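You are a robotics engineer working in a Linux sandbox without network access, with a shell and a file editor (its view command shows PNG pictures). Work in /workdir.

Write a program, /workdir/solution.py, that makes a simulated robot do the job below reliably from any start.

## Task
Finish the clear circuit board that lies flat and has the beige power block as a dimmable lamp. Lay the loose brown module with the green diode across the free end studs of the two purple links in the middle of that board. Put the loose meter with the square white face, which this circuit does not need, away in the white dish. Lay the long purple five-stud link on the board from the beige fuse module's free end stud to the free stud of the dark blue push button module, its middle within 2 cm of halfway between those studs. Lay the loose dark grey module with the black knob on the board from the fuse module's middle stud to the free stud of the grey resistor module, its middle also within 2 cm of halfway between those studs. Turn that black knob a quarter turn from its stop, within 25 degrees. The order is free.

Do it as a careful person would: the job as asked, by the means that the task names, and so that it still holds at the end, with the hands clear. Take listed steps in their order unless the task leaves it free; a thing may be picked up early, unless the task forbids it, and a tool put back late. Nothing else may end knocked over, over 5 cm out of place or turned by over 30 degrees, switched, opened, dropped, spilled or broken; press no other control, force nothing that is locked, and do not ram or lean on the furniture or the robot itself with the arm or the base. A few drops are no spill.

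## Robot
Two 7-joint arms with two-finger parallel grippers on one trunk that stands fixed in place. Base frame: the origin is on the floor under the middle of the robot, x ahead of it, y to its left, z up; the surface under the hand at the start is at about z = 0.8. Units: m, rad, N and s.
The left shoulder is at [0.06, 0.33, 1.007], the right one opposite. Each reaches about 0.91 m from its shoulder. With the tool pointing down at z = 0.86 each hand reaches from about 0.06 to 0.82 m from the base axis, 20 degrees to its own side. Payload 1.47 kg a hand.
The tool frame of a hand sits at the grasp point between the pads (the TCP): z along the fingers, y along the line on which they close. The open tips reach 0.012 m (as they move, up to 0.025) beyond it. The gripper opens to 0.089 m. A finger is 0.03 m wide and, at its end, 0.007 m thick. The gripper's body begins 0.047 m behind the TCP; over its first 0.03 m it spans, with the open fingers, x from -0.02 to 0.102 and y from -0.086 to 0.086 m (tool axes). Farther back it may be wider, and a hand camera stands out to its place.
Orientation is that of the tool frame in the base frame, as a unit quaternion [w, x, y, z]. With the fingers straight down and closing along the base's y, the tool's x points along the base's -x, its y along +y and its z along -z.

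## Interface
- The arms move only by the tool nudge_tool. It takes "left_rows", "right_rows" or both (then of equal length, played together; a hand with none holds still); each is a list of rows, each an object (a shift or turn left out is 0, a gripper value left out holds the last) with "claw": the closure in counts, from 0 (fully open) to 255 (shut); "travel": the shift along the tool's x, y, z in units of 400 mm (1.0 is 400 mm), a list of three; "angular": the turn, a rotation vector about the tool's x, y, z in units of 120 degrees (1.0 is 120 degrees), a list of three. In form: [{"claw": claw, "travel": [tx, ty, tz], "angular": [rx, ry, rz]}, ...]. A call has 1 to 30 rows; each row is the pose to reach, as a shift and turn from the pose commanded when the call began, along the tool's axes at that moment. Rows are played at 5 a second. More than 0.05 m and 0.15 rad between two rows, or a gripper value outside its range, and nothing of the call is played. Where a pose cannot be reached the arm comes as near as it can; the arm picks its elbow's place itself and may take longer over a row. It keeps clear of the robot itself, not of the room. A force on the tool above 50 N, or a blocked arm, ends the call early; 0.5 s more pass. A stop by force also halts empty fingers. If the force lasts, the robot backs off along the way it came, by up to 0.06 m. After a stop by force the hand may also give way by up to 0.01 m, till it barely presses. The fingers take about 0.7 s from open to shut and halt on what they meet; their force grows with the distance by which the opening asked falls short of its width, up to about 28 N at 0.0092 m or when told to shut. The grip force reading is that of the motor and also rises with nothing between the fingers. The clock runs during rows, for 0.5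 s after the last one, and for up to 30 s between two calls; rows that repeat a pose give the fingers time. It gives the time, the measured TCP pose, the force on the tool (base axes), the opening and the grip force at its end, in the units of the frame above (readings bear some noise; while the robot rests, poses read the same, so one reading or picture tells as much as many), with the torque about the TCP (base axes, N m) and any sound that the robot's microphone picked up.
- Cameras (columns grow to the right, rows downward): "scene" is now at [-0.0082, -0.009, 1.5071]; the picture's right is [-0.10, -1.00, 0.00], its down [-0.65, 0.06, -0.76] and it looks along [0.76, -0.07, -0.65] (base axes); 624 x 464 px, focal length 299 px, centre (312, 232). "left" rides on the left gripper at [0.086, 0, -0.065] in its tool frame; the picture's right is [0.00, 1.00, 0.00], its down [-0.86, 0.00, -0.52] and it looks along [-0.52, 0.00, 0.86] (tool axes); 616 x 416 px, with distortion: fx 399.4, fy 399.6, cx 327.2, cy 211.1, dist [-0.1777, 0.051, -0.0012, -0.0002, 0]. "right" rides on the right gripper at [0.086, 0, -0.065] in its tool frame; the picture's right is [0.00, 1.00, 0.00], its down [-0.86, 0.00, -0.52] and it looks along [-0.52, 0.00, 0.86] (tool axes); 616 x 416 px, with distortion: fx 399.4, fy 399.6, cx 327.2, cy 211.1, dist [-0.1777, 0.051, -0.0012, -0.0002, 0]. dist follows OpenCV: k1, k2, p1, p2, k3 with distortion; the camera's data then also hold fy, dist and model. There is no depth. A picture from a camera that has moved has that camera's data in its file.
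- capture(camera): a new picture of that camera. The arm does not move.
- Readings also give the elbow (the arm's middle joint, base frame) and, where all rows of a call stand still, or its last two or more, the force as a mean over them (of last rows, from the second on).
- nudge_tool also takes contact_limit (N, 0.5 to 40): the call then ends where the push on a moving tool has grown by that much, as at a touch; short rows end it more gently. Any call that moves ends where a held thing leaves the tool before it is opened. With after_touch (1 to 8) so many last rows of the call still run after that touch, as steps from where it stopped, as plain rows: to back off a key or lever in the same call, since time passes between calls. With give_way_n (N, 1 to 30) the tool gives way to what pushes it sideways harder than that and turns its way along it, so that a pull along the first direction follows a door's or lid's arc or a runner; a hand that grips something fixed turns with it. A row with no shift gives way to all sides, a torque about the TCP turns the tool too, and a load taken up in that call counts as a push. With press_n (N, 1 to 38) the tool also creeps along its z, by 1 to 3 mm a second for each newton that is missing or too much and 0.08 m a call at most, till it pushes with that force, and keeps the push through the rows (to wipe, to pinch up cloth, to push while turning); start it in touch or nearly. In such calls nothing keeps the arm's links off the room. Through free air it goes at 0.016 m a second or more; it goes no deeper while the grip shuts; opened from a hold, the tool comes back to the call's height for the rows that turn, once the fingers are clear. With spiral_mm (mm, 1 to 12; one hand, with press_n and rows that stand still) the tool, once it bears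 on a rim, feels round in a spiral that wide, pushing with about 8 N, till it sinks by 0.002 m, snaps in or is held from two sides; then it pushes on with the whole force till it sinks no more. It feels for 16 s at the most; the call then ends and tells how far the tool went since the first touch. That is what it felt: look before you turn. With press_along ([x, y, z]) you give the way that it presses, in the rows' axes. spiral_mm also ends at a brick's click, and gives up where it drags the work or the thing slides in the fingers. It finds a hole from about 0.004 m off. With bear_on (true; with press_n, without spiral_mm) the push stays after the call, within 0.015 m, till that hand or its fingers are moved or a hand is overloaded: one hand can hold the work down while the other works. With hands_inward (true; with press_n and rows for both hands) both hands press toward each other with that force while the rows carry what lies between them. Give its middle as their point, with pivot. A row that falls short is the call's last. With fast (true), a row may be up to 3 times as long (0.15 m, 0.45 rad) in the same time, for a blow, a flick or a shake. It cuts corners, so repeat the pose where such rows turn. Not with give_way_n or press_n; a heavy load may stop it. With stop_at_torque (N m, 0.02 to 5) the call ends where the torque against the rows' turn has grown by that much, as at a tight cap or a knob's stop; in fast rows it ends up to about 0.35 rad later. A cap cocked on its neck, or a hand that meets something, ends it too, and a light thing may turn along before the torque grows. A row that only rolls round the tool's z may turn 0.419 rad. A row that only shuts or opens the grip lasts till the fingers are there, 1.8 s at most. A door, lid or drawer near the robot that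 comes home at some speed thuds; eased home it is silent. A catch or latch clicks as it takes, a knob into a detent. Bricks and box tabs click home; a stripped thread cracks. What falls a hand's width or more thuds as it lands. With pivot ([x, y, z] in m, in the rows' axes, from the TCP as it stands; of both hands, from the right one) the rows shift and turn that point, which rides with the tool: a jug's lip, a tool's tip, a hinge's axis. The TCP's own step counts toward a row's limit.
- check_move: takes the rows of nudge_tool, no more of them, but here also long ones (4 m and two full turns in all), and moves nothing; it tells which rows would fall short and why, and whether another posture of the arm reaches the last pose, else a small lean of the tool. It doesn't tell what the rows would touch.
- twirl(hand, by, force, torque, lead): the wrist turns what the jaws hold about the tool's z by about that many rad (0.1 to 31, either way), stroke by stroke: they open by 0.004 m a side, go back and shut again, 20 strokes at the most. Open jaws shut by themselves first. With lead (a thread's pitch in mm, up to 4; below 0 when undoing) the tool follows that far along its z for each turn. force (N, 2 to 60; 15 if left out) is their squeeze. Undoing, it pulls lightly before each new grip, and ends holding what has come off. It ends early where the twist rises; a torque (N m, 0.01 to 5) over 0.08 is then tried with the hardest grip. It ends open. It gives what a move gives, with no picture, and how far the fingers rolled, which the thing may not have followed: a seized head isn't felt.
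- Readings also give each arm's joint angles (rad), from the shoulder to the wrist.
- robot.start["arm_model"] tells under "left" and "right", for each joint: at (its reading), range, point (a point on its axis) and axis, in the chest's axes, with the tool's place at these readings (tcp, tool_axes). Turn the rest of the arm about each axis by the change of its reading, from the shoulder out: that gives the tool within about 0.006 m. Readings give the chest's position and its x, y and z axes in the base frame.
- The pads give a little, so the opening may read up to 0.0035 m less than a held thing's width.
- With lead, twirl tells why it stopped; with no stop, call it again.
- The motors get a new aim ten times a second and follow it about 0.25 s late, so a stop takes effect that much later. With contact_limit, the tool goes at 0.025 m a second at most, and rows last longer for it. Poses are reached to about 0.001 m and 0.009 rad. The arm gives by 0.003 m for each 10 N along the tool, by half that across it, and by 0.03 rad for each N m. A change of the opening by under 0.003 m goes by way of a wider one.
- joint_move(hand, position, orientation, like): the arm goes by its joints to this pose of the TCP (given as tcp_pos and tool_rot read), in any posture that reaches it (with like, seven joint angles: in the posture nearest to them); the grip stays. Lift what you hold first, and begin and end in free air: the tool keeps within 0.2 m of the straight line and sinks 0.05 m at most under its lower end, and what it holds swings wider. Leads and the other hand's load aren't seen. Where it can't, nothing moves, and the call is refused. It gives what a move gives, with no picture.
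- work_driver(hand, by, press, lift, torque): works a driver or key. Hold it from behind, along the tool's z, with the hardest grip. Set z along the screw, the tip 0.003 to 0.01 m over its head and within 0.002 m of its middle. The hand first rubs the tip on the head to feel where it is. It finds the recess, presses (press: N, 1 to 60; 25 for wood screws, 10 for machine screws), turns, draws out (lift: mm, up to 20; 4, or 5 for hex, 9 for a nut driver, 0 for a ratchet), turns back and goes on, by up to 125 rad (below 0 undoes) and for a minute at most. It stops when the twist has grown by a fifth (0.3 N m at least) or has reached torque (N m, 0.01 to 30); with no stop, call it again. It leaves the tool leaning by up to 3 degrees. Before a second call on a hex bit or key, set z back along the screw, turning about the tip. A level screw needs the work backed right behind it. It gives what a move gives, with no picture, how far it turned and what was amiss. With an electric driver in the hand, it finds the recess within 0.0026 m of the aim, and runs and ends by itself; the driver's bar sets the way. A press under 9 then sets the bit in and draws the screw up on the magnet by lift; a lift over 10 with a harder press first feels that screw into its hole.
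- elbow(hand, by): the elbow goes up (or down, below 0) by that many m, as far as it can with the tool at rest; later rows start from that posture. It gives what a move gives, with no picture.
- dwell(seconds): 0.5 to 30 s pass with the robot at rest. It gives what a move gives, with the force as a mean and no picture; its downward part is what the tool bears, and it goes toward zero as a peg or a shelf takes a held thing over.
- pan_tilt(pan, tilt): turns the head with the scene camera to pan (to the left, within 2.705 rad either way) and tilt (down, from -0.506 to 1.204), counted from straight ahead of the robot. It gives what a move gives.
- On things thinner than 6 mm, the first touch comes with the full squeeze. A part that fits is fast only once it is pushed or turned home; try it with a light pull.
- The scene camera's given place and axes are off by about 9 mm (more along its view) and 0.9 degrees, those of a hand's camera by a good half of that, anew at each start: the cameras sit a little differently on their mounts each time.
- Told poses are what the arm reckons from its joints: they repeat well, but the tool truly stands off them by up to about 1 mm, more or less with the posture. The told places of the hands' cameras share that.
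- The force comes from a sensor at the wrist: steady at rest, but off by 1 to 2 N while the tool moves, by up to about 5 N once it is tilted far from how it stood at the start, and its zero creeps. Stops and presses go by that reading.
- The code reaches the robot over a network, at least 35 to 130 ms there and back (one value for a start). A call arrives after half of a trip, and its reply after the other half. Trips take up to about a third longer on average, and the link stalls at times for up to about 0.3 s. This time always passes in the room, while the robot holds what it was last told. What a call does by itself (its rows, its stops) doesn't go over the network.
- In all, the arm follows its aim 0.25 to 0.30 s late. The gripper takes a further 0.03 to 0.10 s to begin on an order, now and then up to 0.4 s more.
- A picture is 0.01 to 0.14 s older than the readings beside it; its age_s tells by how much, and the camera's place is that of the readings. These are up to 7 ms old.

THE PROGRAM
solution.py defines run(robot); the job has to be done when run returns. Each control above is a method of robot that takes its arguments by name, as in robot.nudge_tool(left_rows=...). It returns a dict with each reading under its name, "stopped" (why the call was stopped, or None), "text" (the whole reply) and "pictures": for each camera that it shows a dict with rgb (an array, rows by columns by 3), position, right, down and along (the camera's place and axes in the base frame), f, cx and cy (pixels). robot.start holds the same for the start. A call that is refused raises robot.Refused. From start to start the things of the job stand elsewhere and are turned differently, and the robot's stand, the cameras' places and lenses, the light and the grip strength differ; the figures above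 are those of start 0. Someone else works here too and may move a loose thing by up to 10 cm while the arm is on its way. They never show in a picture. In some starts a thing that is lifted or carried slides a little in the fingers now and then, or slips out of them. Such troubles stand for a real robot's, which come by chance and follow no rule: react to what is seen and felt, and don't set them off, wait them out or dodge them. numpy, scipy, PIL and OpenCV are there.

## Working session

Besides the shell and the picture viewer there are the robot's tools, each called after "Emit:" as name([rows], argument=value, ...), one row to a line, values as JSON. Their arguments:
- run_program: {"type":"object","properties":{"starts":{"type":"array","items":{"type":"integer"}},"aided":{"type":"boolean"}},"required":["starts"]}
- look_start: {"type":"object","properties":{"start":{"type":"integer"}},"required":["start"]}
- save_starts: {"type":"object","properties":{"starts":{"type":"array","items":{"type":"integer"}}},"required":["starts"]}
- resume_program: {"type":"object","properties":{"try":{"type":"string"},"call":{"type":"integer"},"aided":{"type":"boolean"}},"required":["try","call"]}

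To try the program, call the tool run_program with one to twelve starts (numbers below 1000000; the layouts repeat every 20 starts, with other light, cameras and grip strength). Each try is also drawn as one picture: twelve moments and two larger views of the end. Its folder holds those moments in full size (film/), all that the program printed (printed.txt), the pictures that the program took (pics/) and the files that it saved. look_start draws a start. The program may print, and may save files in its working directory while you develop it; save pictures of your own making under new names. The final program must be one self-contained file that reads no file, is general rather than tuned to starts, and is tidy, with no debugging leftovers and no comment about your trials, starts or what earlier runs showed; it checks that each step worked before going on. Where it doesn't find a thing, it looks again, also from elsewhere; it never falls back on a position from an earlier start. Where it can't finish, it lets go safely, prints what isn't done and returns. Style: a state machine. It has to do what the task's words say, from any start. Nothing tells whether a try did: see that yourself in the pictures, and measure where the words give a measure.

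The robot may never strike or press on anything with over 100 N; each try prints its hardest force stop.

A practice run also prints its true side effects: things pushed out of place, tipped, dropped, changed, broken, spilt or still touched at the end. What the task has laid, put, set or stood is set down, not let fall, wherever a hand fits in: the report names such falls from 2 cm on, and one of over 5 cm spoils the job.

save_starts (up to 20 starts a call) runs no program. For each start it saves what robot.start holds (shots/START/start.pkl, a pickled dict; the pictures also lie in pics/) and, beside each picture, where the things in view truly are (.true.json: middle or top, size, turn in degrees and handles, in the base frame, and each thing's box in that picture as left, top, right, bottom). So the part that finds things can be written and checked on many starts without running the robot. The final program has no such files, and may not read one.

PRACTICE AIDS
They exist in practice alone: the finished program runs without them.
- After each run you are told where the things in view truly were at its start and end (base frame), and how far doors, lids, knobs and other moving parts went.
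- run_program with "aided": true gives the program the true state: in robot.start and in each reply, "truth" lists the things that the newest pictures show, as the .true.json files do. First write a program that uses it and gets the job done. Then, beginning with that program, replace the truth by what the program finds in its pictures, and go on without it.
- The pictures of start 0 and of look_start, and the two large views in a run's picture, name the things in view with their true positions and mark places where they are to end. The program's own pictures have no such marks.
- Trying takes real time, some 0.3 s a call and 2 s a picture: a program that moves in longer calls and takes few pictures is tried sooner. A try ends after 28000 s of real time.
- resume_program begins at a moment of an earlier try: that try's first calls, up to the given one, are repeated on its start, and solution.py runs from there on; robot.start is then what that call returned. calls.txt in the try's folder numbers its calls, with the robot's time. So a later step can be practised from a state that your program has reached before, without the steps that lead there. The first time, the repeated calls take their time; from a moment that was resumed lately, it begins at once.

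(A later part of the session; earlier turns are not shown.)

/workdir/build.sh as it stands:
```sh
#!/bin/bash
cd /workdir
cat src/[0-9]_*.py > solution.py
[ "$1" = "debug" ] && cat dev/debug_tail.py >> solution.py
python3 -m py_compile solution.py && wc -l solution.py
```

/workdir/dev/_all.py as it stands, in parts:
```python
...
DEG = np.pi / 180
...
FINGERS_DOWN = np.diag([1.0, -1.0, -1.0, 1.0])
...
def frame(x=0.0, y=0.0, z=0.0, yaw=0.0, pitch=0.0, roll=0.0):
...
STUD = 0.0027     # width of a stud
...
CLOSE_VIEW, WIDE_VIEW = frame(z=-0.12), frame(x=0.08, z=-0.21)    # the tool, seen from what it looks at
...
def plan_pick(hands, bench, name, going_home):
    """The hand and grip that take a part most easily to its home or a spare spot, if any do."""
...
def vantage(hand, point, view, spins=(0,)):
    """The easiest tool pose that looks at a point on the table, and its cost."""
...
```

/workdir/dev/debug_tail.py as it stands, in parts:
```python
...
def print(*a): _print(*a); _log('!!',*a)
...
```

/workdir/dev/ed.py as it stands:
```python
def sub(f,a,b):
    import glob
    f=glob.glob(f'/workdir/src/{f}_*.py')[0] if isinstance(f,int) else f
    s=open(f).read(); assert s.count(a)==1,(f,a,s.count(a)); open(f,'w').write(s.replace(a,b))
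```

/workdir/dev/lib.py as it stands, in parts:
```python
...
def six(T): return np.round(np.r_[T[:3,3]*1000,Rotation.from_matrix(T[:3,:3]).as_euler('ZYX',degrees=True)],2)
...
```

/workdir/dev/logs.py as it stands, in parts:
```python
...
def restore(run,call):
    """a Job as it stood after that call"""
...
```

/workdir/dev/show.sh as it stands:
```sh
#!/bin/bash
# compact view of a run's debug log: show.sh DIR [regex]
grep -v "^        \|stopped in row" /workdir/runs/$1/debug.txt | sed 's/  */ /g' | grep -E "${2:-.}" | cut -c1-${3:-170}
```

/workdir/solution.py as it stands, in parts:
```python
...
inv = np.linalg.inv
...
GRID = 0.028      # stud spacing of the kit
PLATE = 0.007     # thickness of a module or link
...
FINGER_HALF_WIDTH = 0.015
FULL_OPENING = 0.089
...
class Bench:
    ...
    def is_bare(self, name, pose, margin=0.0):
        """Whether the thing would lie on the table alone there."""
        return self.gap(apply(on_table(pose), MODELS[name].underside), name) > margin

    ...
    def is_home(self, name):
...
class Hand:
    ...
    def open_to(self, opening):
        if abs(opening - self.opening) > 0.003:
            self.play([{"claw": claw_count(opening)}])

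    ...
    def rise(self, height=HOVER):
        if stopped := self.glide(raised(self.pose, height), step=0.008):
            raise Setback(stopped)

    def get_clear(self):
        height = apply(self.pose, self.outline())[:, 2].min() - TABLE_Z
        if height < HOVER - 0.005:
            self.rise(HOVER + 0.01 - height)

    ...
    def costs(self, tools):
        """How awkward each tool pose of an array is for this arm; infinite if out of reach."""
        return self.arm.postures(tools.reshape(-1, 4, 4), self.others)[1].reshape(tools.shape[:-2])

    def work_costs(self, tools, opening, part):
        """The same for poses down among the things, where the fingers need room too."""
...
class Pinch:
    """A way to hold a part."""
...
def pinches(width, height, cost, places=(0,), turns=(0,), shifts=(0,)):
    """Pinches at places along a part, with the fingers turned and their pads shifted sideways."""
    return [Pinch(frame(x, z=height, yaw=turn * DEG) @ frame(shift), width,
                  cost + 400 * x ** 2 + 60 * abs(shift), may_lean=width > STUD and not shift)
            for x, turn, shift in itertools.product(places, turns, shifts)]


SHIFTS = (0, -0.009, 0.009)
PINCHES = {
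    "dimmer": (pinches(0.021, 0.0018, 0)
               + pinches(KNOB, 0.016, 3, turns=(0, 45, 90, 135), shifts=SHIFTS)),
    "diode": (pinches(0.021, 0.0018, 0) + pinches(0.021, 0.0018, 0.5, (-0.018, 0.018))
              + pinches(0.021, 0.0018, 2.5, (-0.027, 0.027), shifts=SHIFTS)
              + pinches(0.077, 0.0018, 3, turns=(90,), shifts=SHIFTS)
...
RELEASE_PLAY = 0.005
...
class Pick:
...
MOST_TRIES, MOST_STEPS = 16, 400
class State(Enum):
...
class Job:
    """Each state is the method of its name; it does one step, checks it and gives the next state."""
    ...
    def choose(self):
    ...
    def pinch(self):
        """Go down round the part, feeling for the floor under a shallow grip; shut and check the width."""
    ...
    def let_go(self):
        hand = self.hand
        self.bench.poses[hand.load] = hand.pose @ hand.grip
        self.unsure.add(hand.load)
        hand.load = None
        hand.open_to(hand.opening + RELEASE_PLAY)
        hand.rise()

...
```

```bash
cd /workdir/dev && python3 - <<'E'
from ed import sub
sub(7,'may_lean=width > STUD and not shift)','may_lean=not shift)')
sub(7,'np.clip(pitch / 0.25, -0.8, 0.8)','np.clip(pitch / 0.25, -0.9, 0.9)')
E
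cat > reach.py <<'E'
from logs import *
J=restore('28_834824',125); b=J.bench
for name,base in (('link',(.798,-.249)),('link',(.78,-.32)),('meter',(.842,-.254))):
  for dx in (0,.02,.04,.06,.08,.1):
    row=[]
    for yaw in (60,90,120):
        b.poses.pop('meter',None); b.poses.pop('link',None); b.poses[name]=frame(base[0]+dx,base[1],.8,yaw*DEG)
        t=time.time(); p=plan_pick(J.hands,b,name,True); h='home'
        if p is None: p=plan_pick(J.hands,b,name,False); h='spare'
        row.append('none' if p is None else f'{h} w{p.width} {np.round(six(p.tool@FINGERS_DOWN)).astype(int).tolist()} {time.time()-t:.0f}s'.replace(', ',','))
    print(name,round(base[0]+dx,2),row,[round(vantage(J.hands[1],b.poses[name][:3,3],v)[1],1) for v in (CLOSE_VIEW,WIDE_VIEW)])
E
python3 reach.py
```

```text
link 0.8 ['home w0.014 [4,0,30,0,-20,0] 1s', 'home w0.014 [-28,3,28,0,0,-8] 1s', 'home w0.014 [24,0,30,180,-20,0] 0s'] [np.float64(0.4), np.float64(0.7)]
link 0.82 ['home w0.014 [-22,4,30,1,-10,-8] 1s', 'home w0.0027 [0,-4,35,90,20,0] 1s', 'home w0.014 [34,0,30,180,-40,0] 1s'] [np.float64(0.4), np.float64(0.7)]
link 0.84 ['home w0.014 [-24,4,31,3,-20,-9] 1s', 'home w0.0027 [0,-4,35,-90,-20,0] 1s', 'home w0.014 [29,4,32,-5,30,-9] 1s'] [np.float64(0.6), np.float64(0.7)]
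link 0.86 ['home w0.014 [-1,4,32,5,-30,-9] 1s', 'home w0.0027 [0,1,36,90,30,0] 1s', 'home w0.014 [34,4,32,173,-40,10] 1s'] [np.float64(0.8), np.float64(0.8)]
link 0.88 ['home w0.014 [-6,4,32,7,-40,-10] 1s', 'home w0.0027 [0,1,36,-90,-30,0] 1s', 'home w0.0027 [28,1,36,-90,-30,0] 1s'] [np.float64(0.8), np.float64(0.8)]
link 0.9 ['home w0.0027 [-28,5,35,90,40,0] 1s', 'home w0.0027 [0,5,35,90,40,0] 1s', 'home w0.0027 [28,5,35,90,40,0] 1s'] [np.float64(0.8), np.float64(0.9)]
link 0.78 ['home w0.014 [28,3,28,0,0,-8] 1s', 'home w0.014 [22,2,29,-1,10,-4] 1s', 'home w0.014 [22,0,28,0,10,0] 0s'] [np.float64(1.1), np.float64(0.8)]
link 0.8 ['home w0.014 [-28,3,28,0,0,-8] 1s', 'home w0.014 [28,3,28,0,0,-8] 1s', 'home w0.014 [24,0,30,0,20,0] 0s'] [np.float64(1.1), np.float64(0.8)]
link 0.82 ['home w0.014 [-22,4,30,1,-10,-8] 1s', 'home w0.0027 [28,-4,35,-90,-20,0] 1s', 'home w0.014 [29,0,30,0,30,0] 0s'] [np.float64(1.1), np.float64(0.8)]
link 0.84 ['home w0.014 [-24,4,31,3,-20,-9] 1s', 'home w0.0027 [28,-4,35,-90,-20,0] 1s', 'home w0.014 [34,0,30,180,-40,0] 1s'] [np.float64(1.4), np.float64(0.9)]
link 0.86 ['home w0.0027 [0,1,36,90,30,0] 1s', 'home w0.0027 [28,1,36,-90,-30,0] 1s', 'home w0.014 [29,4,32,-5,30,-9] 1s'] [np.float64(1.4), np.float64(0.9)]
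link 0.88 ['home w0.0027 [0,5,35,90,40,0] 1s', 'home w0.0027 [28,1,36,-90,-30,0] 1s', 'home w0.014 [34,4,32,173,-40,10] 1s'] [np.float64(1.4), np.float64(1.0)]
meter 0.84 ['home w0.0367 [0,0,40,90,30,0] 0s', 'home w0.0367 [0,0,40,90,30,0] 1s', 'home w0.0367 [0,0,40,90,30,0] 1s'] [np.float64(0.9), np.float64(0.8)]
meter 0.86 ['home w0.0367 [0,5,40,90,40,0] 0s', 'home w0.0367 [0,0,40,90,30,0] 0s', 'home w0.0367 [0,0,40,90,30,0] 0s'] [np.float64(0.9), np.float64(0.8)]
meter 0.88 ['home w0.0367 [0,5,40,90,40,0] 0s', 'home w0.0367 [0,5,40,90,40,0] 0s', 'home w0.0367 [0,5,40,90,40,0] 0s'] [np.float64(0.9), np.float64(0.9)]
meter 0.9 ['home w0.0367 [-4,5,43,83,40,-10] 0s', 'home w0.0367 [0,5,40,90,40,0] 1s', 'home w0.0367 [0,5,40,90,40,0] 1s'] [np.float64(0.9), np.float64(1.1)]
meter 0.92 ['none', 'home w0.0367 [0,5,40,-90,-40,0] 1s', 'none'] [np.float64(0.9), np.float64(1.1)]
meter 0.94 ['none', 'none', 'none'] [np.float64(1.1), np.float64(1.1)]
```

```bash
cd /workdir/dev && python3 - <<'E'
from ed import sub
sub(1,'REACH = 0.92 ','REACH = 0.95 ')
sub(8,'''        for name in ORDER:
            known''','''        for name in sorted(ORDER, key=lambda part: self.tries[part] >= MOST_TRIES // 2):
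            known''')
sub(8,'''    def choose(self):
''','''    def choose(self):
        """Look at what is in doubt, then take the next part; one that gives trouble waits for the others."""
''')
sub(8,'''            self.let_go()
        hand.get_clear()
''','''            self.let_go()
        hand.open_to(max(hand.opening, RELEASE_PLAY))
        hand.get_clear()
''')
E
cd .. && ./build.sh debug && cat >> solution.py <<'E'
ORDER=("link",)
_pp=plan_pick
def plan_pick(hands,bench,name,home):
    global PITCHES
    keep=PINCHES[name],PITCHES
    if bench.poses[name][0,3]>.7 and abs(bench.poses[name][1,0])>.7:
        PINCHES[name]=[p for p in keep[0] if p.width==STUD and p.may_lean]
        PITCHES=DEG*np.array([-1,1])*np.random.default_rng().choice([20,30,40])
    try: return _pp(hands,bench,name,home)
    finally: PINCHES[name],PITCHES=keep
E
```

```text
1517 solution.py
```

Emit:
run_program(starts=[4,7,11,14], aided=true)

```text
start 4: the program ran to its end; ended at 318 s after 204 calls; force stops 0; side effects: none; picture: runs/029_start4/film.png
truly, at the start (base frame, m): green diode module middle [0.7, 0.15, 0.805], turned 0.0 degrees; middle diode gap top [0.756, -0.051, 0.818], turned -90.0 degrees; meter module middle [0.842, -0.204, 0.809], turned -90.0 degrees; weighing dish top [0.468, -0.444, 0.802], turned 3.0 degrees; five-stud link middle [0.798, -0.249, 0.805], turned -90.0 degrees; flat circuit board middle [0.798, -0.051, 0.804], turned -90.0 degrees; speed control module middle [0.57, -0.11, 0.806], turned 0.0 degrees; speed knob middle [0.57, -0.11, 0.821], turned to 0.0 degrees (shut 0.0, open 180.0); weighing dish middle [0.468, -0.444, 0.807], turned 3.0 degrees; fuse module middle [0.672, -0.079, 0.809], turned -90.0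 degrees; reed switch module middle [0.701, 0.722, 0.817], turned -90.0 degrees; slide switch module middle [0.672, -0.023, 0.816], turned -90.0 degrees
truly, at the end (base frame, m): green diode module middle [0.7, 0.15, 0.805], turned 0.0 degrees; middle diode gap top [0.756, -0.051, 0.818], turned -90.0 degrees; meter module middle [0.835, -0.259, 0.809], turned -90.0 degrees; weighing dish top [0.468, -0.444, 0.802], turned 3.0 degrees; five-stud link middle [0.805, -0.251, 0.805], turned -90.0 degrees; flat circuit board middle [0.798, -0.051, 0.804], turned -90.0 degrees; speed control module middle [0.57, -0.11, 0.806], turned 0.0 degrees; speed knob middle [0.57, -0.11, 0.821], turned to 0.0 degrees (shut 0.0, open 180.0)
truly, parts that move: speed knob turns from 0 (shut) to 180 (open) degrees: 0 at the start, 0 to 0 on the way, 0 at the end; supply switch turns from -12 (shut) to 12 (open) degrees: -12 at the start, -12 to -12 on the way, -12 at the end; slide switch slides from 0 (shut) to 6 (open) mm: 0 at the start, 0 to 0 on the way, 0 at the end; push button slides from 0 (shut) to 2 (open) mm: -0 at the start, -0 to -0 on the way, -0 at the end; meter needle turns from 0 (shut) to 95 (open) degrees: 0 at the start, 0 to 0 on the way, 0 at the end
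GRASP: the fingers shut to 0.000 m on the link
GRASP: the fingers shut to 0.000 m on the link
GRASP: the fingers shut to 0.000 m on the link
GRASP: the fingers shut to 0.000 m on the link
GRASP: the fingers shut to 0.000 m on the link
GRASP: the fingers shut to 0.000 m on the link
GRASP: the fingers shut to 0.000 m on the link
Not done: the link is not in its place; the knob is not at a quarter turn

start 7: the program ran to its end; ended at 248 s after 164 calls; force stops 0; side effects: none; picture: runs/029_start7/film.png
truly, at the start (base frame, m): green diode module middle [0.698, 0.066, 0.805], turned 92.0 degrees; middle diode gap top [0.756, -0.101, 0.818], turned -90.0 degrees; meter module middle [0.842, -0.254, 0.809], turned -90.0 degrees; weighing dish top [0.538, -0.296, 0.802], turned 164.0 degrees; five-stud link middle [0.78, -0.32, 0.805], turned -90.0 degrees; flat circuit board middle [0.798, -0.101, 0.804], turned -90.0 degrees; speed control module middle [0.57, -0.16, 0.806], turned 0.0 degrees; speed knob middle [0.57, -0.16, 0.821], turned to 0.0 degrees (shut 0.0, open 180.0); weighing dish middle [0.538, -0.296, 0.807], turned 164.0 degrees; reed switch module middle [0.701, 0.672, 0.817], turned -90.0 degrees; three-stud link middle [0.757, 0.672, 0.816], turned -90.0 degrees; battery block middle [0.729, 0.714, 0.816], turned -90.0 degrees
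truly, at the end (base frame, m): green diode module middle [0.698, 0.066, 0.805], turned 92.0 degrees; middle diode gap top [0.756, -0.101, 0.818], turned -90.0 degrees; meter module middle [0.842, -0.254, 0.809], turned -90.0 degrees; weighing dish top [0.538, -0.296, 0.802], turned 164.0 degrees; five-stud link middle [0.787, -0.321, 0.805], turned -88.0 degrees; flat circuit board middle [0.798, -0.101, 0.804], turned -90.0 degrees; speed control module middle [0.57, -0.16, 0.806], turned 0.0 degrees; speed knob middle [0.57, -0.16, 0.821], turned to 0.0 degrees (shut 0.0, open 180.0)
truly, parts that move: speed knob turns from 0 (shut) to 180 (open) degrees: 0 at the start, 0 to 0 on the way, 0 at the end; slide switch slides from 0 (shut) to 6 (open) mm: 0 at the start, 0 to 0 on the way, 0 at the end; supply switch turns from -12 (shut) to 12 (open) degrees: -12 at the start, -12 to -12 on the way, -12 at the end; push button slides from 0 (shut) to 2 (open) mm: -0 at the start, -0 to -0 on the way, -0 at the end; meter needle turns from 0 (shut) to 95 (open) degrees: 0 at the start, 0 to 0 on the way, 0 at the end
GRASP: the link slipped out of the fingers
GRASP: the fingers shut to 0.000 m on the link
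GRASP: the fingers shut to 0.000 m on the link
GRASP: the fingers shut to 0.000 m on the link
GRASP: the fingers shut to 0.000 m on the link
GRASP: the fingers shut to 0.000 m on the link
GRASP: the fingers shut to 0.000 m on the link
Not done: the link is not in its place; the knob is not at a quarter turn

start 11: the program ran to its end; ended at 292 s after 188 calls; force stops 0; side effects: none; picture: runs/029_start11/film.png
truly, at the start (base frame, m): green diode module middle [0.663, 0.131, 0.805], turned 64.0 degrees; middle diode gap top [0.706, -0.051, 0.818], turned -90.0 degrees; meter module middle [0.792, -0.204, 0.809], turned -90.0 degrees; weighing dish top [0.412, -0.308, 0.802], turned 173.0 degrees; five-stud link middle [0.742, -0.277, 0.805], turned -90.0 degrees; flat circuit board middle [0.748, -0.051, 0.804], turned -90.0 degrees; speed control module middle [0.52, -0.11, 0.806], turned 0.0 degrees; speed knob middle [0.52, -0.11, 0.821], turned to 0.0 degrees (shut 0.0, open 180.0); weighing dish middle [0.412, -0.308, 0.807], turned 173.0 degrees; fuse module middle [0.622, -0.079, 0.809], turned -90.0 degrees; slide switch module middle [0.622, -0.023, 0.816], turned -90.0 degrees; reed switch module middle [0.651, 0.722, 0.817], turned -90.0 degrees; clear spacer middle [0.678, -0.051, 0.809], turned -90.0 degrees; three-stud link middle [0.678, -0.023, 0.816], turned -90.0 degrees; resistor module middle [0.706, -0.079, 0.81], turned 180.0 degrees
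truly, at the end (base frame, m): green diode module middle [0.663, 0.131, 0.805], turned 64.0 degrees; middle diode gap top [0.706, -0.051, 0.818], turned -90.0 degrees; meter module middle [0.792, -0.204, 0.809], turned -90.0 degrees; weighing dish top [0.412, -0.308, 0.802], turned 173.0 degrees; five-stud link middle [0.754, -0.283, 0.805], turned -97.0 degrees; flat circuit board middle [0.748, -0.051, 0.804], turned -90.0 degrees; speed control module middle [0.52, -0.11, 0.806], turned 0.0 degrees; weighing dish middle [0.412, -0.308, 0.807], turned 173.0 degrees
truly, parts that move: speed knob turns from 0 (shut) to 180 (open) degrees: 0 at the start, 0 to 0 on the way, 0 at the end; slide switch slides from 0 (shut) to 6 (open) mm: 0 at the start, 0 to 0 on the way, 0 at the end; push button slides from 0 (shut) to 2 (open) mm: -0 at the start, -0 to -0 on the way, -0 at the end; meter needle turns from 0 (shut) to 95 (open) degrees: 0 at the start, 0 to 0 on the way, 0 at the end
GRASP: the fingers shut to 0.000 m on the link
GRASP: the fingers shut to 0.000 m on the link
GRASP: the fingers shut to 0.000 m on the link
GRASP: the fingers shut to 0.000 m on the link
GRASP: the fingers shut to 0.000 m on the link
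GRASP: the fingers shut to 0.000 m on the link
Not done: the link is not in its place; the knob is not at a quarter turn

start 14: the program ran to its end; ended at 308 s after 187 calls; force stops 0; side effects: none; picture: runs/029_start14/film.png
truly, at the start (base frame, m): green diode module middle [0.651, 0.178, 0.805], turned 122.0 degrees; middle diode gap top [0.706, -0.001, 0.818], turned -90.0 degrees; meter module middle [0.792, -0.154, 0.809], turned -90.0 degrees; weighing dish top [0.512, -0.235, 0.802], turned -14.0 degrees; five-stud link middle [0.744, -0.211, 0.805], turned -90.0 degrees; flat circuit board middle [0.748, -0.001, 0.804], turned -90.0 degrees; speed control module middle [0.52, -0.06, 0.806], turned 0.0 degrees; speed knob middle [0.52, -0.06, 0.821], turned to 0.0 degrees (shut 0.0, open 180.0); weighing dish middle [0.512, -0.235, 0.807], turned -14.0 degrees; slide switch middle [0.623, 0.03, 0.825], slid to 0.0 (shut 0.0, open 0.006); power plug middle [0.657, 0.08, 0.839], turned -90.0 degrees; slide switch module middle [0.623, 0.027, 0.816], turned -90.0 degrees; power block middle [0.651, 0.069, 0.817], turned -90.0 degrees; supply switch middle [0.356, 0.066, 0.705], turned to -12.0 degrees (shut -12.0, open 12.0); fuse module middle [0.622, -0.029, 0.809], turned -90.0 degrees; three-stud link middle [0.679, 0.027, 0.816], turned -90.0 degrees
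truly, at the end (base frame, m): green diode module middle [0.651, 0.178, 0.805], turned 122.0 degrees; middle diode gap top [0.706, -0.001, 0.818], turned -90.0 degrees; meter module middle [0.792, -0.154, 0.809], turned -90.0 degrees; weighing dish top [0.512, -0.235, 0.802], turned -14.0 degrees; five-stud link middle [0.764, -0.21, 0.805], turned -88.0 degrees; flat circuit board middle [0.748, -0.001, 0.804], turned -90.0 degrees; speed control module middle [0.52, -0.06, 0.806], turned 0.0 degrees
truly, parts that move: speed knob turns from 0 (shut) to 180 (open) degrees: 0 at the start, 0 to 0 on the way, 0 at the end; slide switch slides from 0 (shut) to 6 (open) mm: 0 at the start, 0 to 0 on the way, 0 at the end; supply switch turns from -12 (shut) to 12 (open) degrees: -12 at the start, -12 to -12 on the way, -12 at the end; push button slides from 0 (shut) to 2 (open) mm: -0 at the start, -0 to -0 on the way, -0 at the end; meter needle turns from 0 (shut) to 95 (open) degrees: 0 at the start, 0 to 0 on the way, 0 at the end
GRASP: the fingers shut to 0.000 m on the link
GRASP: the fingers shut to 0.000 m on the link
GRASP: the fingers shut to 0.000 m on the link
GRASP: the fingers shut to 0.000 m on the link
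GRASP: the fingers shut to 0.000 m on the link
GRASP: the fingers shut to 0.000 m on the link
GRASP: the fingers shut to 0.000 m on the link
GRASP: the fingers shut to 0.000 m on the link
Not done: the link is not in its place; the knob is not at a quarter turn
```

```bash
cd /workdir/dev && ./show.sh 029_start7 "pick|felt|pinched|locate link|!!" 130 | head -24; grep -h -B3 -A2 "pinched 0.00[23]" ../runs/025*/debug.txt | grep -E "pinched|felt|held|!!" | sed 's/  */ /g' | cut -c1-120 | head -20
```

```text
 [49] locate link True [ 781.3 -320.3 800. 89.8 0. 0. ] ERR [ 1.3 -0.3 0. ] yaw -0.2 tilt 0.0/0 home False 
 pick right [ 28. -4.3 35.1 -90. -20. 0. ] 0.017 
 [52] locate link True [ 781. -320. 800. 89.6 0. 0. ] ERR [1. 0. 0.] yaw -0.4 tilt 0.0/0 home False 
 felt table at 0.8074 [-0.2 0. 0.3]
 pinched 0.0028 tool err [ 0.7 -0.2 -1. -0.1 -0.1 -0. ] [ 0.3 -0.3 0.1]
!! GRASP: the link slipped out of the fingers
 [63] locate link True [ 776.7 -320.8 800. 95.1 0. 0. ] ERR [0.7 0.2 0. ] yaw 0.1 tilt 0.0/0 home False 
 pick right [ 28. 0.5 35.7 -90. -30. 0. ] 0.017 
 [66] locate link False
 [69] locate link True [ 776.8 -321. 800. 95. 0. 0. ] ERR [ 0.8 -0. 0. ] yaw 0.0 tilt 0.0/0 home False 
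 pick right [ 28. -4.3 35.1 -90. -20. 0. ] 0.017 
 [72] locate link True [ 777. -320.6 800. 94.9 0. 0. ] ERR [1. 0.4 0. ] yaw -0.1 tilt 0.0/0 home False 
 felt table at 0.8073 [-0.1 0. 0.5]
!! GRASP: the fingers shut to 0.000 m on the link
 [82] locate link True [ 778.1 -320.7 800. 95.4 0. 0. ] ERR [1.1 0.3 0. ] yaw -0.6 tilt 0.0/0 home False 
 pick right [ 28. 0.5 35.7 -90. -30. 0. ] 0.017 
 [85] locate link True [ 777.9 -321.1 800. 95.4 0. 0. ] ERR [ 0.9 -0.1 0. ] yaw -0.6 tilt 0.0/0 home False 
 felt table at 0.8073 [ 0. -0.3 0.5]
!! GRASP: the fingers shut to 0.000 m on the link
 [95] locate link True [ 781.1 -322.5 800. 94.3 0. 0. ] ERR [ 1.1 -0.5 0. ] yaw 0.3 tilt 0.0/0 home False 
 pick right [ 28. -4.3 35.1 -90. -20. 0. ] 0.017 
 [98] locate link True [ 781. -322.3 800. 94.1 0. 0. ] ERR [ 1. -0.3 0. ] yaw 0.1 tilt 0.0/0 home False 
 felt table at 0.8074 [-0.1 -0.1 0.6]
!! GRASP: the fingers shut to 0.000 m on the link
```

```bash
cd /workdir/dev && python3 - <<'E'
from ed import sub
sub(7,'may_lean=not shift)','may_lean=width > STUD and not shift)')
sub(7,'np.clip(pitch / 0.25, -0.9, 0.9)','np.clip(pitch / 0.25, -0.8, 0.8)')
sub(7,'''    may_lean: bool

''','''    may_lean: bool
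    swivel: float = 0.0   # by which the shutting fingers turn the part on the table

    def opening(self, play):
        span = (self.width + 2 * FINGER_HALF_WIDTH * abs(np.sin(self.swivel))) / np.cos(self.swivel)
        return min(span + play, FULL_OPENING)

''')
sub(7,'''             + pinches(STUD, PLATE, 9, GRID * np.arange(-2, 3), (90,), SHIFTS)),
''','''             + [Pinch(frame(z=0.0012), 0.014, 3, True, swivel * DEG) for swivel in (-45, 45)]
             + pinches(STUD, PLATE, 9, GRID * np.arange(-2, 3), (90,), SHIFTS)),
''')
sub(7,'''    opening: float
    width: float

''','''    opening: float
    width: float
    swivel: float = 0.0

''')
sub(7,'''        if not worth.any():
            continue
        opening = min(pinch.width + play, FULL_OPENING)
''','''        swivel = frame(yaw=pinch.swivel)
        if not worth.any() or pinch.swivel and not bench.is_bare(name, bench.poses[name] @ swivel):
            continue
''')
sub(7,'hand.work_costs(bench.poses[name] @ tools, opening, name)','hand.work_costs(bench.poses[name] @ swivel @ tools, pinch.opening(play), name)')
sub(7,'''            best, least = Pick(hand, tools[costs.argmin()], opening, pinch.width), costs.min()
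''','''            least = costs.min()
            best = Pick(hand, swivel @ tools[costs.argmin()], pinch.opening(play), pinch.width, pinch.swivel)
''')
sub(8,'self.part, inv(self.pick.tool)','self.part, inv(self.pick.tool) @ frame(yaw=self.pick.swivel)')
E
python3 reach.py | grep link | cut -c1-170; cd .. && ./build.sh debug && cat >> solution.py <<'E'
ORDER=("link",)
_pp=plan_pick
def plan_pick(hands,bench,name,home):
    global PITCHES
    keep=PINCHES[name],PITCHES
    if bench.poses[name][0,3]>.7 and abs(bench.poses[name][1,0])>.9:
        PINCHES[name]=[p for p in keep[0] if p.swivel]
        PITCHES=DEG*np.array([-1,1])*np.random.default_rng().choice([20,30,40])
    try: return _pp(hands,bench,name,home)
    finally: PINCHES[name],PITCHES=keep
_init=Job.__init__
ORDER=("link","meter")
Job.is_finished=lambda s,n: n=="meter" or (n not in s.unsure and s.bench.is_home(n))
E
```

```text
link 0.8 ['home w0.014 [3,0,30,0,-20,0] 1s', 'home w0.014 [-28,3,28,0,0,-8] 1s', 'home w0.014 [25,0,30,180,-20,0] 0s'] [np.float64(0.4), np.float64(0.7)]
link 0.82 ['home w0.014 [-22,4,30,1,-10,-8] 1s', 'home w0.014 [1,1,30,-135,-30,0] 0s', 'home w0.014 [7,0,30,180,-40,0] 0s'] [np.float64(0.4), np.float64(0.7)]
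link 0.84 ['home w0.014 [2,-2,30,-45,-20,0] 1s', 'home w0.014 [1,1,30,-135,-30,0] 1s', 'home w0.014 [1,1,30,-135,-30,0] 1s'] [np.float64(0.6), np.float64(0.7)]
link 0.86 ['home w0.014 [-1,1,30,-45,-30,0] 1s', 'home w0.014 [5,5,30,-135,-40,0] 1s', 'home w0.014 [1,1,30,-135,-30,0] 0s'] [np.float64(0.8), np.float64(0.8)]
link 0.88 ['home w0.014 [-1,1,30,-45,-30,0] 1s', 'home w0.014 [2,7,32,-142,-40,10] 1s', 'home w0.014 [5,5,30,45,40,0] 1s'] [np.float64(0.8), np.float64(0.8)]
link 0.9 ['home w0.014 [-5,5,30,-45,-40,0] 1s', 'home w0.014 [-2,7,32,-38,-40,-10] 1s', 'home w0.014 [5,5,30,-135,-40,0] 1s'] [np.float64(0.8), np.float64(0.9)]
link 0.78 ['home w0.014 [28,3,28,0,0,-8] 1s', 'home w0.014 [22,2,29,-1,10,-4] 0s', 'home w0.014 [22,0,28,0,10,0] 0s'] [np.float64(1.1), np.float64(0.8)]
link 0.8 ['home w0.014 [-28,3,28,0,0,-8] 1s', 'home w0.014 [28,3,28,0,0,-8] 1s', 'home w0.014 [25,0,30,0,20,0] 0s'] [np.float64(1.1), np.float64(0.8)]
link 0.82 ['home w0.014 [2,-2,30,-45,-20,0] 1s', 'home w0.014 [-2,-2,30,45,20,0] 1s', 'home w0.014 [30,0,30,0,30,0] 0s'] [np.float64(1.1), np.float64(0.8)]
link 0.84 ['home w0.014 [2,-2,30,-45,-20,0] 1s', 'home w0.014 [1,1,30,45,30,0] 1s', 'home w0.014 [35,0,30,180,-40,0] 0s'] [np.float64(1.4), np.float64(0.9)]
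link 0.86 ['home w0.014 [-1,1,30,-45,-30,0] 1s', 'home w0.014 [5,5,30,45,40,0] 1s', 'home w0.014 [30,4,32,-5,30,-9] 1s'] [np.float64(1.4), np.float64(0.9)]
link 0.88 ['home w0.014 [-1,1,30,-45,-30,0] 1s', 'home w0.014 [4,6,31,-138,-40,5] 1s', 'home w0.014 [1,1,30,-135,-30,0] 1s'] [np.float64(1.4), np.float64(1.0)]
1525 solution.py
```

Emit:
run_program(starts=[4,7,11,14], aided=true)

```text
start 4: the program ran to its end; ended at 196 s after 129 calls; force stops 0; side effects: none; picture: runs/030_start4/film.png
truly, at the start (base frame, m): green diode module middle [0.7, 0.15, 0.805], turned 0.0 degrees; middle diode gap top [0.756, -0.051, 0.818], turned -90.0 degrees; meter module middle [0.842, -0.204, 0.809], turned -90.0 degrees; weighing dish top [0.468, -0.444, 0.802], turned 3.0 degrees; five-stud link middle [0.798, -0.249, 0.805], turned -90.0 degrees; flat circuit board middle [0.798, -0.051, 0.804], turned -90.0 degrees; speed control module middle [0.57, -0.11, 0.806], turned 0.0 degrees; speed knob middle [0.57, -0.11, 0.821], turned to 0.0 degrees (shut 0.0, open 180.0); weighing dish middle [0.468, -0.444, 0.807], turned 3.0 degrees; fuse module middle [0.672, -0.079, 0.809], turned -90.0 degrees; reed switch module middle [0.701, 0.722, 0.817], turned -90.0 degrees; slide switch module middle [0.672, -0.023, 0.816], turned -90.0 degrees
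truly, at the end (base frame, m): green diode module middle [0.7, 0.15, 0.805], turned 0.0 degrees; middle diode gap top [0.757, -0.051, 0.818], turned -90.0 degrees; meter module middle [0.844, -0.204, 0.809], turned -88.0 degrees; weighing dish top [0.468, -0.444, 0.802], turned 3.0 degrees; five-stud link middle [0.729, -0.107, 0.818], turned 0.0 degrees; flat circuit board middle [0.799, -0.051, 0.804], turned -90.0 degrees; speed control module middle [0.57, -0.11, 0.806], turned 0.0 degrees; speed knob middle [0.57, -0.11, 0.821], turned to 0.0 degrees (shut 0.0, open 180.0)
truly, parts that move: speed knob turns from 0 (shut) to 180 (open) degrees: 0 at the start, 0 to 0 on the way, 0 at the end; supply switch turns from -12 (shut) to 12 (open) degrees: -12 at the start, -12 to -12 on the way, -12 at the end; slide switch slides from 0 (shut) to 6 (open) mm: 0 at the start, 0 to 0 on the way, 0 at the end; push button slides from 0 (shut) to 2 (open) mm: -0 at the start, -0 to -0 on the way, -0 at the end; meter needle turns from 0 (shut) to 95 (open) degrees: 0 at the start, 0 to 0 on the way, 0 at the end
GRASP: the fingers shut to 0.000 m on the link
GRASP: the fingers don't get down beside the link
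GRASP: the link slipped out of the fingers
Not done: the meter is not in its place; the knob is not at a quarter turn

start 7: the program ran to its end; ended at 153 s after 102 calls; force stops 0; side effects: none; picture: runs/030_start7/film.png
truly, at the start (base frame, m): green diode module middle [0.698, 0.066, 0.805], turned 92.0 degrees; middle diode gap top [0.756, -0.101, 0.818], turned -90.0 degrees; meter module middle [0.842, -0.254, 0.809], turned -90.0 degrees; weighing dish top [0.538, -0.296, 0.802], turned 164.0 degrees; five-stud link middle [0.78, -0.32, 0.805], turned -90.0 degrees; flat circuit board middle [0.798, -0.101, 0.804], turned -90.0 degrees; speed control module middle [0.57, -0.16, 0.806], turned 0.0 degrees; speed knob middle [0.57, -0.16, 0.821], turned to 0.0 degrees (shut 0.0, open 180.0); weighing dish middle [0.538, -0.296, 0.807], turned 164.0 degrees; reed switch module middle [0.701, 0.672, 0.817], turned -90.0 degrees; three-stud link middle [0.757, 0.672, 0.816], turned -90.0 degrees; battery block middle [0.729, 0.714, 0.816], turned -90.0 degrees
truly, at the end (base frame, m): green diode module middle [0.698, 0.066, 0.805], turned 92.0 degrees; middle diode gap top [0.756, -0.101, 0.818], turned -90.0 degrees; meter module middle [0.842, -0.254, 0.809], turned -90.0 degrees; weighing dish top [0.538, -0.296, 0.802], turned 164.0 degrees; five-stud link middle [0.729, -0.157, 0.818], turned 180.0 degrees; flat circuit board middle [0.798, -0.101, 0.804], turned -90.0 degrees; speed control module middle [0.57, -0.16, 0.806], turned 0.0 degrees; speed knob middle [0.57, -0.16, 0.821], turned to 0.0 degrees (shut 0.0, open 180.0)
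truly, parts that move: speed knob turns from 0 (shut) to 180 (open) degrees: 0 at the start, 0 to 0 on the way, 0 at the end; slide switch slides from 0 (shut) to 6 (open) mm: 0 at the start, 0 to 0 on the way, 0 at the end; supply switch turns from -12 (shut) to 12 (open) degrees: -12 at the start, -12 to -12 on the way, -12 at the end; push button slides from 0 (shut) to 2 (open) mm: -0 at the start, -0 to -0 on the way, -0 at the end; meter needle turns from 0 (shut) to 95 (open) degrees: 0 at the start, 0 to 0 on the way, 0 at the end
GRASP: the link lies oddly in the fingers
CARRY: the link slipped out of the fingers
Not done: the meter is not in its place; the knob is not at a quarter turn

start 11: the program ran to its end; ended at 154 s after 102 calls; force stops 0; side effects: none; picture: runs/030_start11/film.png
truly, at the start (base frame, m): green diode module middle [0.663, 0.131, 0.805], turned 64.0 degrees; middle diode gap top [0.706, -0.051, 0.818], turned -90.0 degrees; meter module middle [0.792, -0.204, 0.809], turned -90.0 degrees; weighing dish top [0.412, -0.308, 0.802], turned 173.0 degrees; five-stud link middle [0.742, -0.277, 0.805], turned -90.0 degrees; flat circuit board middle [0.748, -0.051, 0.804], turned -90.0 degrees; speed control module middle [0.52, -0.11, 0.806], turned 0.0 degrees; speed knob middle [0.52, -0.11, 0.821], turned to 0.0 degrees (shut 0.0, open 180.0); weighing dish middle [0.412, -0.308, 0.807], turned 173.0 degrees; fuse module middle [0.622, -0.079, 0.809], turned -90.0 degrees; slide switch module middle [0.622, -0.023, 0.816], turned -90.0 degrees; reed switch module middle [0.651, 0.722, 0.817], turned -90.0 degrees; clear spacer middle [0.678, -0.051, 0.809], turned -90.0 degrees; three-stud link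 middle [0.678, -0.023, 0.816], turned -90.0 degrees; resistor module middle [0.706, -0.079, 0.81], turned 180.0 degrees
truly, at the end (base frame, m): green diode module middle [0.663, 0.131, 0.805], turned 64.0 degrees; middle diode gap top [0.706, -0.051, 0.818], turned -90.0 degrees; meter module middle [0.792, -0.204, 0.809], turned -90.0 degrees; weighing dish top [0.412, -0.308, 0.802], turned 173.0 degrees; five-stud link middle [0.68, -0.109, 0.818], turned -179.0 degrees; flat circuit board middle [0.748, -0.051, 0.804], turned -90.0 degrees; speed control module middle [0.52, -0.11, 0.806], turned 0.0 degrees; weighing dish middle [0.412, -0.308, 0.807], turned 173.0 degrees
truly, parts that move: speed knob turns from 0 (shut) to 180 (open) degrees: 0 at the start, 0 to 0 on the way, 0 at the end; slide switch slides from 0 (shut) to 6 (open) mm: 0 at the start, 0 to 0 on the way, 0 at the end; push button slides from 0 (shut) to 2 (open) mm: -0 at the start, -0 to -0 on the way, -0 at the end; meter needle turns from 0 (shut) to 95 (open) degrees: 0 at the start, 0 to 0 on the way, 0 at the end
GRASP: the link lies oddly in the fingers
CARRY: the link slipped out of the fingers
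Not done: the meter is not in its place; the knob is not at a quarter turn

start 14: the program ran to its end; ended at 155 s after 104 calls; force stops 0; side effects: none; picture: runs/030_start14/film.png
truly, at the start (base frame, m): green diode module middle [0.651, 0.178, 0.805], turned 122.0 degrees; middle diode gap top [0.706, -0.001, 0.818], turned -90.0 degrees; meter module middle [0.792, -0.154, 0.809], turned -90.0 degrees; weighing dish top [0.512, -0.235, 0.802], turned -14.0 degrees; five-stud link middle [0.744, -0.211, 0.805], turned -90.0 degrees; flat circuit board middle [0.748, -0.001, 0.804], turned -90.0 degrees; speed control module middle [0.52, -0.06, 0.806], turned 0.0 degrees; speed knob middle [0.52, -0.06, 0.821], turned to 0.0 degrees (shut 0.0, open 180.0); weighing dish middle [0.512, -0.235, 0.807], turned -14.0 degrees; slide switch middle [0.623, 0.03, 0.825], slid to 0.0 (shut 0.0, open 0.006); power plug middle [0.657, 0.08, 0.839], turned -90.0 degrees; slide switch module middle [0.623, 0.027, 0.816], turned -90.0 degrees; power block middle [0.651, 0.069, 0.817], turned -90.0 degrees; supply switch middle [0.356, 0.066, 0.705], turned to -12.0 degrees (shut -12.0, open 12.0); fuse module middle [0.622, -0.029, 0.809], turned -90.0 degrees; three-stud link middle [0.679, 0.027, 0.816], turned -90.0 degrees
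truly, at the end (base frame, m): green diode module middle [0.651, 0.178, 0.805], turned 122.0 degrees; middle diode gap top [0.706, -0.001, 0.818], turned -90.0 degrees; meter module middle [0.792, -0.154, 0.809], turned -90.0 degrees; weighing dish top [0.512, -0.235, 0.802], turned -14.0 degrees; five-stud link middle [0.679, -0.056, 0.818], turned 0.0 degrees; flat circuit board middle [0.748, -0.001, 0.804], turned -90.0 degrees; speed control module middle [0.52, -0.06, 0.806], turned 0.0 degrees
truly, parts that move: speed knob turns from 0 (shut) to 180 (open) degrees: 0 at the start, 0 to 0 on the way, 0 at the end; slide switch slides from 0 (shut) to 6 (open) mm: 0 at the start, 0 to 0 on the way, 0 at the end; supply switch turns from -12 (shut) to 12 (open) degrees: -12 at the start, -12 to -12 on the way, -12 at the end; push button slides from 0 (shut) to 2 (open) mm: -0 at the start, -0 to -0 on the way, -0 at the end; meter needle turns from 0 (shut) to 95 (open) degrees: 0 at the start, 0 to 0 on the way, 0 at the end
GRASP: the link slipped out of the fingers
Not done: the meter is not in its place; the knob is not at a quarter turn
```

```bash
cd /workdir/dev && for s in 4 7 11 14; do echo $s; ./show.sh 030_start$s "pick|pinched|locate link|!!|held" 100 | sed 's/ERR.*//; s/tool err.*//' | awk '!/held/||!s[int(NR/100)]++' | head -$((s==4?17:8)); done
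```

```text
4
 [52] locate link True [ 798.2 -249.2 800. 90. 0. 0. ] 
 pick right [ 1.5 1.5 30.3 -135. -30. 0. ] 0.057 
 [57] locate link True [ 797.9 -248.4 800. 90. 0. 0. ] 
!! GRASP: the fingers shut to 0.000 m on the link
 [69] locate link True [ 798.9 -249.3 800. 90.9 0. 0. ] 
 pick right [ -1.9 -1.9 29.8 -135. -20. 0. ] 0.057 
 [72] locate link True [ 799.1 -248.6 800. 90.9 0. 0. ] 
!! GRASP: the fingers don't get down beside the link
 [81] locate link True [ 799. -249.5 800. 90.9 0. 0. ] 
 pick right [ 4.8 4.8 30. -135. -40. 0. ] 0.057 
 [84] locate link True [ 798.5 -248.5 800. 90.9 0. 0. ] 
 pinched 0.0132 
!! GRASP: the link slipped out of the fingers
 [96] locate link True [ 795.9 -252.7 800. 128.7 0. 0. ] 
 pick right [ -2.7 0. 29.8 180. -20. 0. ] 0.028 
 [99] locate link True [ 795.8 -251.8 800. 128.8 0. 0. ] 
 pinched 0.014 
7
 [48] locate link True [ 781.1 -320.2 800. 89.8 0. 0. ] 
 pick right [-1.9 -1.9 29.8 45. 20. -0. ] 0.064 
 [55] locate link True [ 780.8 -320.4 800. 89.7 0. 0. ] 
 pinched 0.0153 
!! GRASP: the link lies oddly in the fingers
 [65] joint_move stopped: stopped (right hand): the held thing left the tool; the commanded pose is 
!! CARRY: the link slipped out of the fingers
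 [70] locate link True [ 673.8 -272.4 800. 72.5 0. 0. ] 
11
 [50] locate link True [ 742.4 -276.9 800. 90.4 0. 0. ] 
 pick right [-1.9 -1.9 29.8 45. 20. -0. ] 0.064 
 [56] locate link True [ 741.9 -276.1 800. 90.6 0. 0. ] 
 pinched 0.0155 
!! GRASP: the link lies oddly in the fingers
 [68] joint_move stopped: stopped (right hand): the held thing left the tool; the commanded pose is 
!! CARRY: the link slipped out of the fingers
 [72] locate link True [565.6 -67.1 808. 7.3 -7.2 -6.6] 
14
 [49] locate link True [ 745. -210.4 800. 90.2 0. 0. ] 
 pick right [ 1.5 1.5 30.3 45. 30. 0. ] 0.064 
 [56] locate link True [ 744.3 -210.1 800. 90.2 0. 0. ] 
 pinched 0.0156 
!! GRASP: the link slipped out of the fingers
 [69] locate link True [ 743.2 -214. 800. 139.1 0. 0. ] 
 pick right [ 0. 0. 26.2 180. 0. 0. ] 0.028 
 [72] locate link True [ 742.9 -213.8 800. 139.2 0. 0. ] 
```

```bash
cd /workdir/dev && python3 - <<'E'
from ed import sub
sub(8,'self.part, inv(self.pick.tool) @ frame(yaw=self.pick.swivel)','self.part, inv(self.pick.tool)')
sub(8,'''    TURN_KNOB = auto()
''','''    TURN_KNOB = auto()
    SWIVEL = auto()
''')
sub(8,'''        return State.TURN_KNOB if self.twisting else State.GRASP
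''','''        if self.twisting:
            return State.TURN_KNOB
        return State.SWIVEL if self.pick.swivel else State.GRASP
''')
sub(8,'''    def grasp(self):
''','''    def swivel(self):
        """Turn a part toward the arm by nearly shutting the fingers on it at a slant."""
        self.straddle()
        for play in (0.003, 0.012):
            self.hand.open_to(self.pick.width + play)
        self.hand.rise()
        return State.FIND

    def grasp(self):
''')
sub(8,'''    def pinch(self):
        """Go down round the part, feeling for the floor under a shallow grip; shut and check the width."""
''','''    def straddle(self):
        """Go down round the part, feeling for the floor under a shallow grip."""
''')
sub(8,'''                hand.rise(lift)
        hand.open_to(0)
''','''                hand.rise(lift)

    def pinch(self):
        """Take hold of the part and check that the fingers stop at its width."""
        hand, pick = self.hand, self.pick
        self.straddle()
        hand.open_to(0)
''')
E
cd .. && tail -14 solution.py > dev/swivel_tail.py && head -3 dev/swivel_tail.py && ./build.sh debug && sed -n '/^ORDER=("link",)$/,$p' dev/swivel_tail.py >> solution.py
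```

```text
        pickle.dump(_spy.log,open('log.pkl','wb')); _log('calls',_spy.n,'t',_spy.t,'cpu',round(time.process_time()))
ORDER=("link",)
_pp=plan_pick
1541 solution.py
```

Emit:
run_program(starts=[24,27,31], aided=true)

```text
start 24: the program ran to its end; ended at 285 s after 180 calls; force stops 0; side effects: none; picture: runs/031_start24/film.png
truly, at the start (base frame, m): green diode module middle [0.7, 0.15, 0.805], turned 0.0 degrees; middle diode gap top [0.756, -0.051, 0.818], turned -90.0 degrees; meter module middle [0.842, -0.204, 0.809], turned -90.0 degrees; weighing dish top [0.468, -0.444, 0.802], turned 3.0 degrees; five-stud link middle [0.798, -0.249, 0.805], turned -90.0 degrees; flat circuit board middle [0.798, -0.051, 0.804], turned -90.0 degrees; speed control module middle [0.57, -0.11, 0.806], turned 0.0 degrees; speed knob middle [0.57, -0.11, 0.821], turned to 0.0 degrees (shut 0.0, open 180.0); weighing dish middle [0.468, -0.444, 0.807], turned 3.0 degrees; reed switch module middle [0.701, 0.722, 0.817], turned -90.0 degrees
truly, at the end (base frame, m): green diode module middle [0.7, 0.15, 0.805], turned 0.0 degrees; middle diode gap top [0.756, -0.051, 0.818], turned -90.0 degrees; meter module middle [0.844, -0.204, 0.809], turned -89.0 degrees; weighing dish top [0.468, -0.444, 0.802], turned 3.0 degrees; five-stud link middle [0.729, -0.107, 0.818], turned 0.0 degrees; flat circuit board middle [0.798, -0.051, 0.804], turned -90.0 degrees; speed control module middle [0.57, -0.11, 0.806], turned 0.0 degrees
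truly, parts that move: speed knob turns from 0 (shut) to 180 (open) degrees: 0 at the start, 0 to 0 on the way, 0 at the end; supply switch turns from -12 (shut) to 12 (open) degrees: -12 at the start, -12 to -12 on the way, -12 at the end; slide switch slides from 0 (shut) to 6 (open) mm: 0 at the start, 0 to 0 on the way, 0 at the end; push button slides from 0 (shut) to 2 (open) mm: -0 at the start, -0 to -0 on the way, -0 at the end; meter needle turns from 0 (shut) to 95 (open) degrees: 0 at the start, 0 to 0.1 on the way, 0 at the end
SWIVEL: the fingers don't get down beside the link
SWIVEL: the fingers don't get down beside the link
SWIVEL: the fingers don't get down beside the link
Not done: the meter is not in its place; the knob is not at a quarter turn

start 27: the program ran to its end; ended at 187 s after 119 calls; force stops 0; side effects: none; picture: runs/031_start27/film.png
truly, at the start (base frame, m): green diode module middle [0.698, 0.066, 0.805], turned 92.0 degrees; middle diode gap top [0.756, -0.101, 0.818], turned -90.0 degrees; meter module middle [0.842, -0.254, 0.809], turned -90.0 degrees; weighing dish top [0.538, -0.296, 0.802], turned 164.0 degrees; five-stud link middle [0.78, -0.32, 0.805], turned -90.0 degrees; flat circuit board middle [0.798, -0.101, 0.804], turned -90.0 degrees; speed control module middle [0.57, -0.16, 0.806], turned 0.0 degrees; speed knob middle [0.57, -0.16, 0.821], turned to 0.0 degrees (shut 0.0, open 180.0); weighing dish middle [0.538, -0.296, 0.807], turned 164.0 degrees; reed switch module middle [0.701, 0.672, 0.817], turned -90.0 degrees; fuse module middle [0.672, -0.129, 0.809], turned -90.0 degrees
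truly, at the end (base frame, m): green diode module middle [0.698, 0.066, 0.805], turned 92.0 degrees; middle diode gap top [0.756, -0.101, 0.818], turned -90.0 degrees; meter module middle [0.842, -0.254, 0.809], turned -90.0 degrees; weighing dish top [0.538, -0.296, 0.802], turned 164.0 degrees; five-stud link middle [0.727, -0.157, 0.818], turned 0.0 degrees; flat circuit board middle [0.798, -0.101, 0.804], turned -90.0 degrees; speed control module middle [0.57, -0.16, 0.806], turned 0.0 degrees
truly, parts that move: speed knob turns from 0 (shut) to 180 (open) degrees: 0 at the start, 0 to 0 on the way, 0 at the end; slide switch slides from 0 (shut) to 6 (open) mm: 0 at the start, 0 to 0 on the way, 0 at the end; supply switch turns from -12 (shut) to 12 (open) degrees: -12 at the start, -12 to -12 on the way, -12 at the end; push button slides from 0 (shut) to 2 (open) mm: -0 at the start, -0 to -0 on the way, -0 at the end; meter needle turns from 0 (shut) to 95 (open) degrees: 0 at the start, 0 to 0 on the way, 0 at the end
Not done: the meter is not in its place; the knob is not at a quarter turn

start 31: the program ran to its end; ended at 192 s after 129 calls; force stops 0; side effects: none; picture: runs/031_start31/film.png
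truly, at the start (base frame, m): green diode module middle [0.663, 0.131, 0.805], turned 64.0 degrees; middle diode gap top [0.706, -0.051, 0.818], turned -90.0 degrees; meter module middle [0.792, -0.204, 0.809], turned -90.0 degrees; weighing dish top [0.412, -0.308, 0.802], turned 173.0 degrees; five-stud link middle [0.742, -0.277, 0.805], turned -90.0 degrees; flat circuit board middle [0.748, -0.051, 0.804], turned -90.0 degrees; speed control module middle [0.52, -0.11, 0.806], turned 0.0 degrees; speed knob middle [0.52, -0.11, 0.821], turned to 0.0 degrees (shut 0.0, open 180.0); weighing dish middle [0.412, -0.308, 0.807], turned 173.0 degrees; fuse module middle [0.622, -0.079, 0.809], turned -90.0 degrees; reed switch module middle [0.651, 0.722, 0.817], turned -90.0 degrees; slide switch module middle [0.622, -0.023, 0.816], turned -90.0 degrees
truly, at the end (base frame, m): green diode module middle [0.663, 0.131, 0.805], turned 64.0 degrees; middle diode gap top [0.706, -0.051, 0.818], turned -90.0 degrees; meter module middle [0.792, -0.204, 0.809], turned -90.0 degrees; weighing dish top [0.412, -0.308, 0.802], turned 173.0 degrees; five-stud link middle [0.679, -0.107, 0.818], turned 180.0 degrees; flat circuit board middle [0.748, -0.051, 0.804], turned -90.0 degrees; speed control module middle [0.52, -0.11, 0.806], turned 0.0 degrees; weighing dish middle [0.412, -0.308, 0.807], turned 173.0 degrees
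truly, parts that move: speed knob turns from 0 (shut) to 180 (open) degrees: 0 at the start, 0 to 0 on the way, 0 at the end; supply switch turns from -12 (shut) to 12 (open) degrees: -12 at the start, -12 to -12 on the way, -12 at the end; slide switch slides from 0 (shut) to 6 (open) mm: 0 at the start, 0 to 0 on the way, 0 at the end; push button slides from 0 (shut) to 2 (open) mm: -0 at the start, -0 to -0 on the way, -0 at the end; meter needle turns from 0 (shut) to 95 (open) degrees: 0 at the start, 0 to 0 on the way, 0 at the end
Not done: the meter is not in its place; the knob is not at a quarter turn
```

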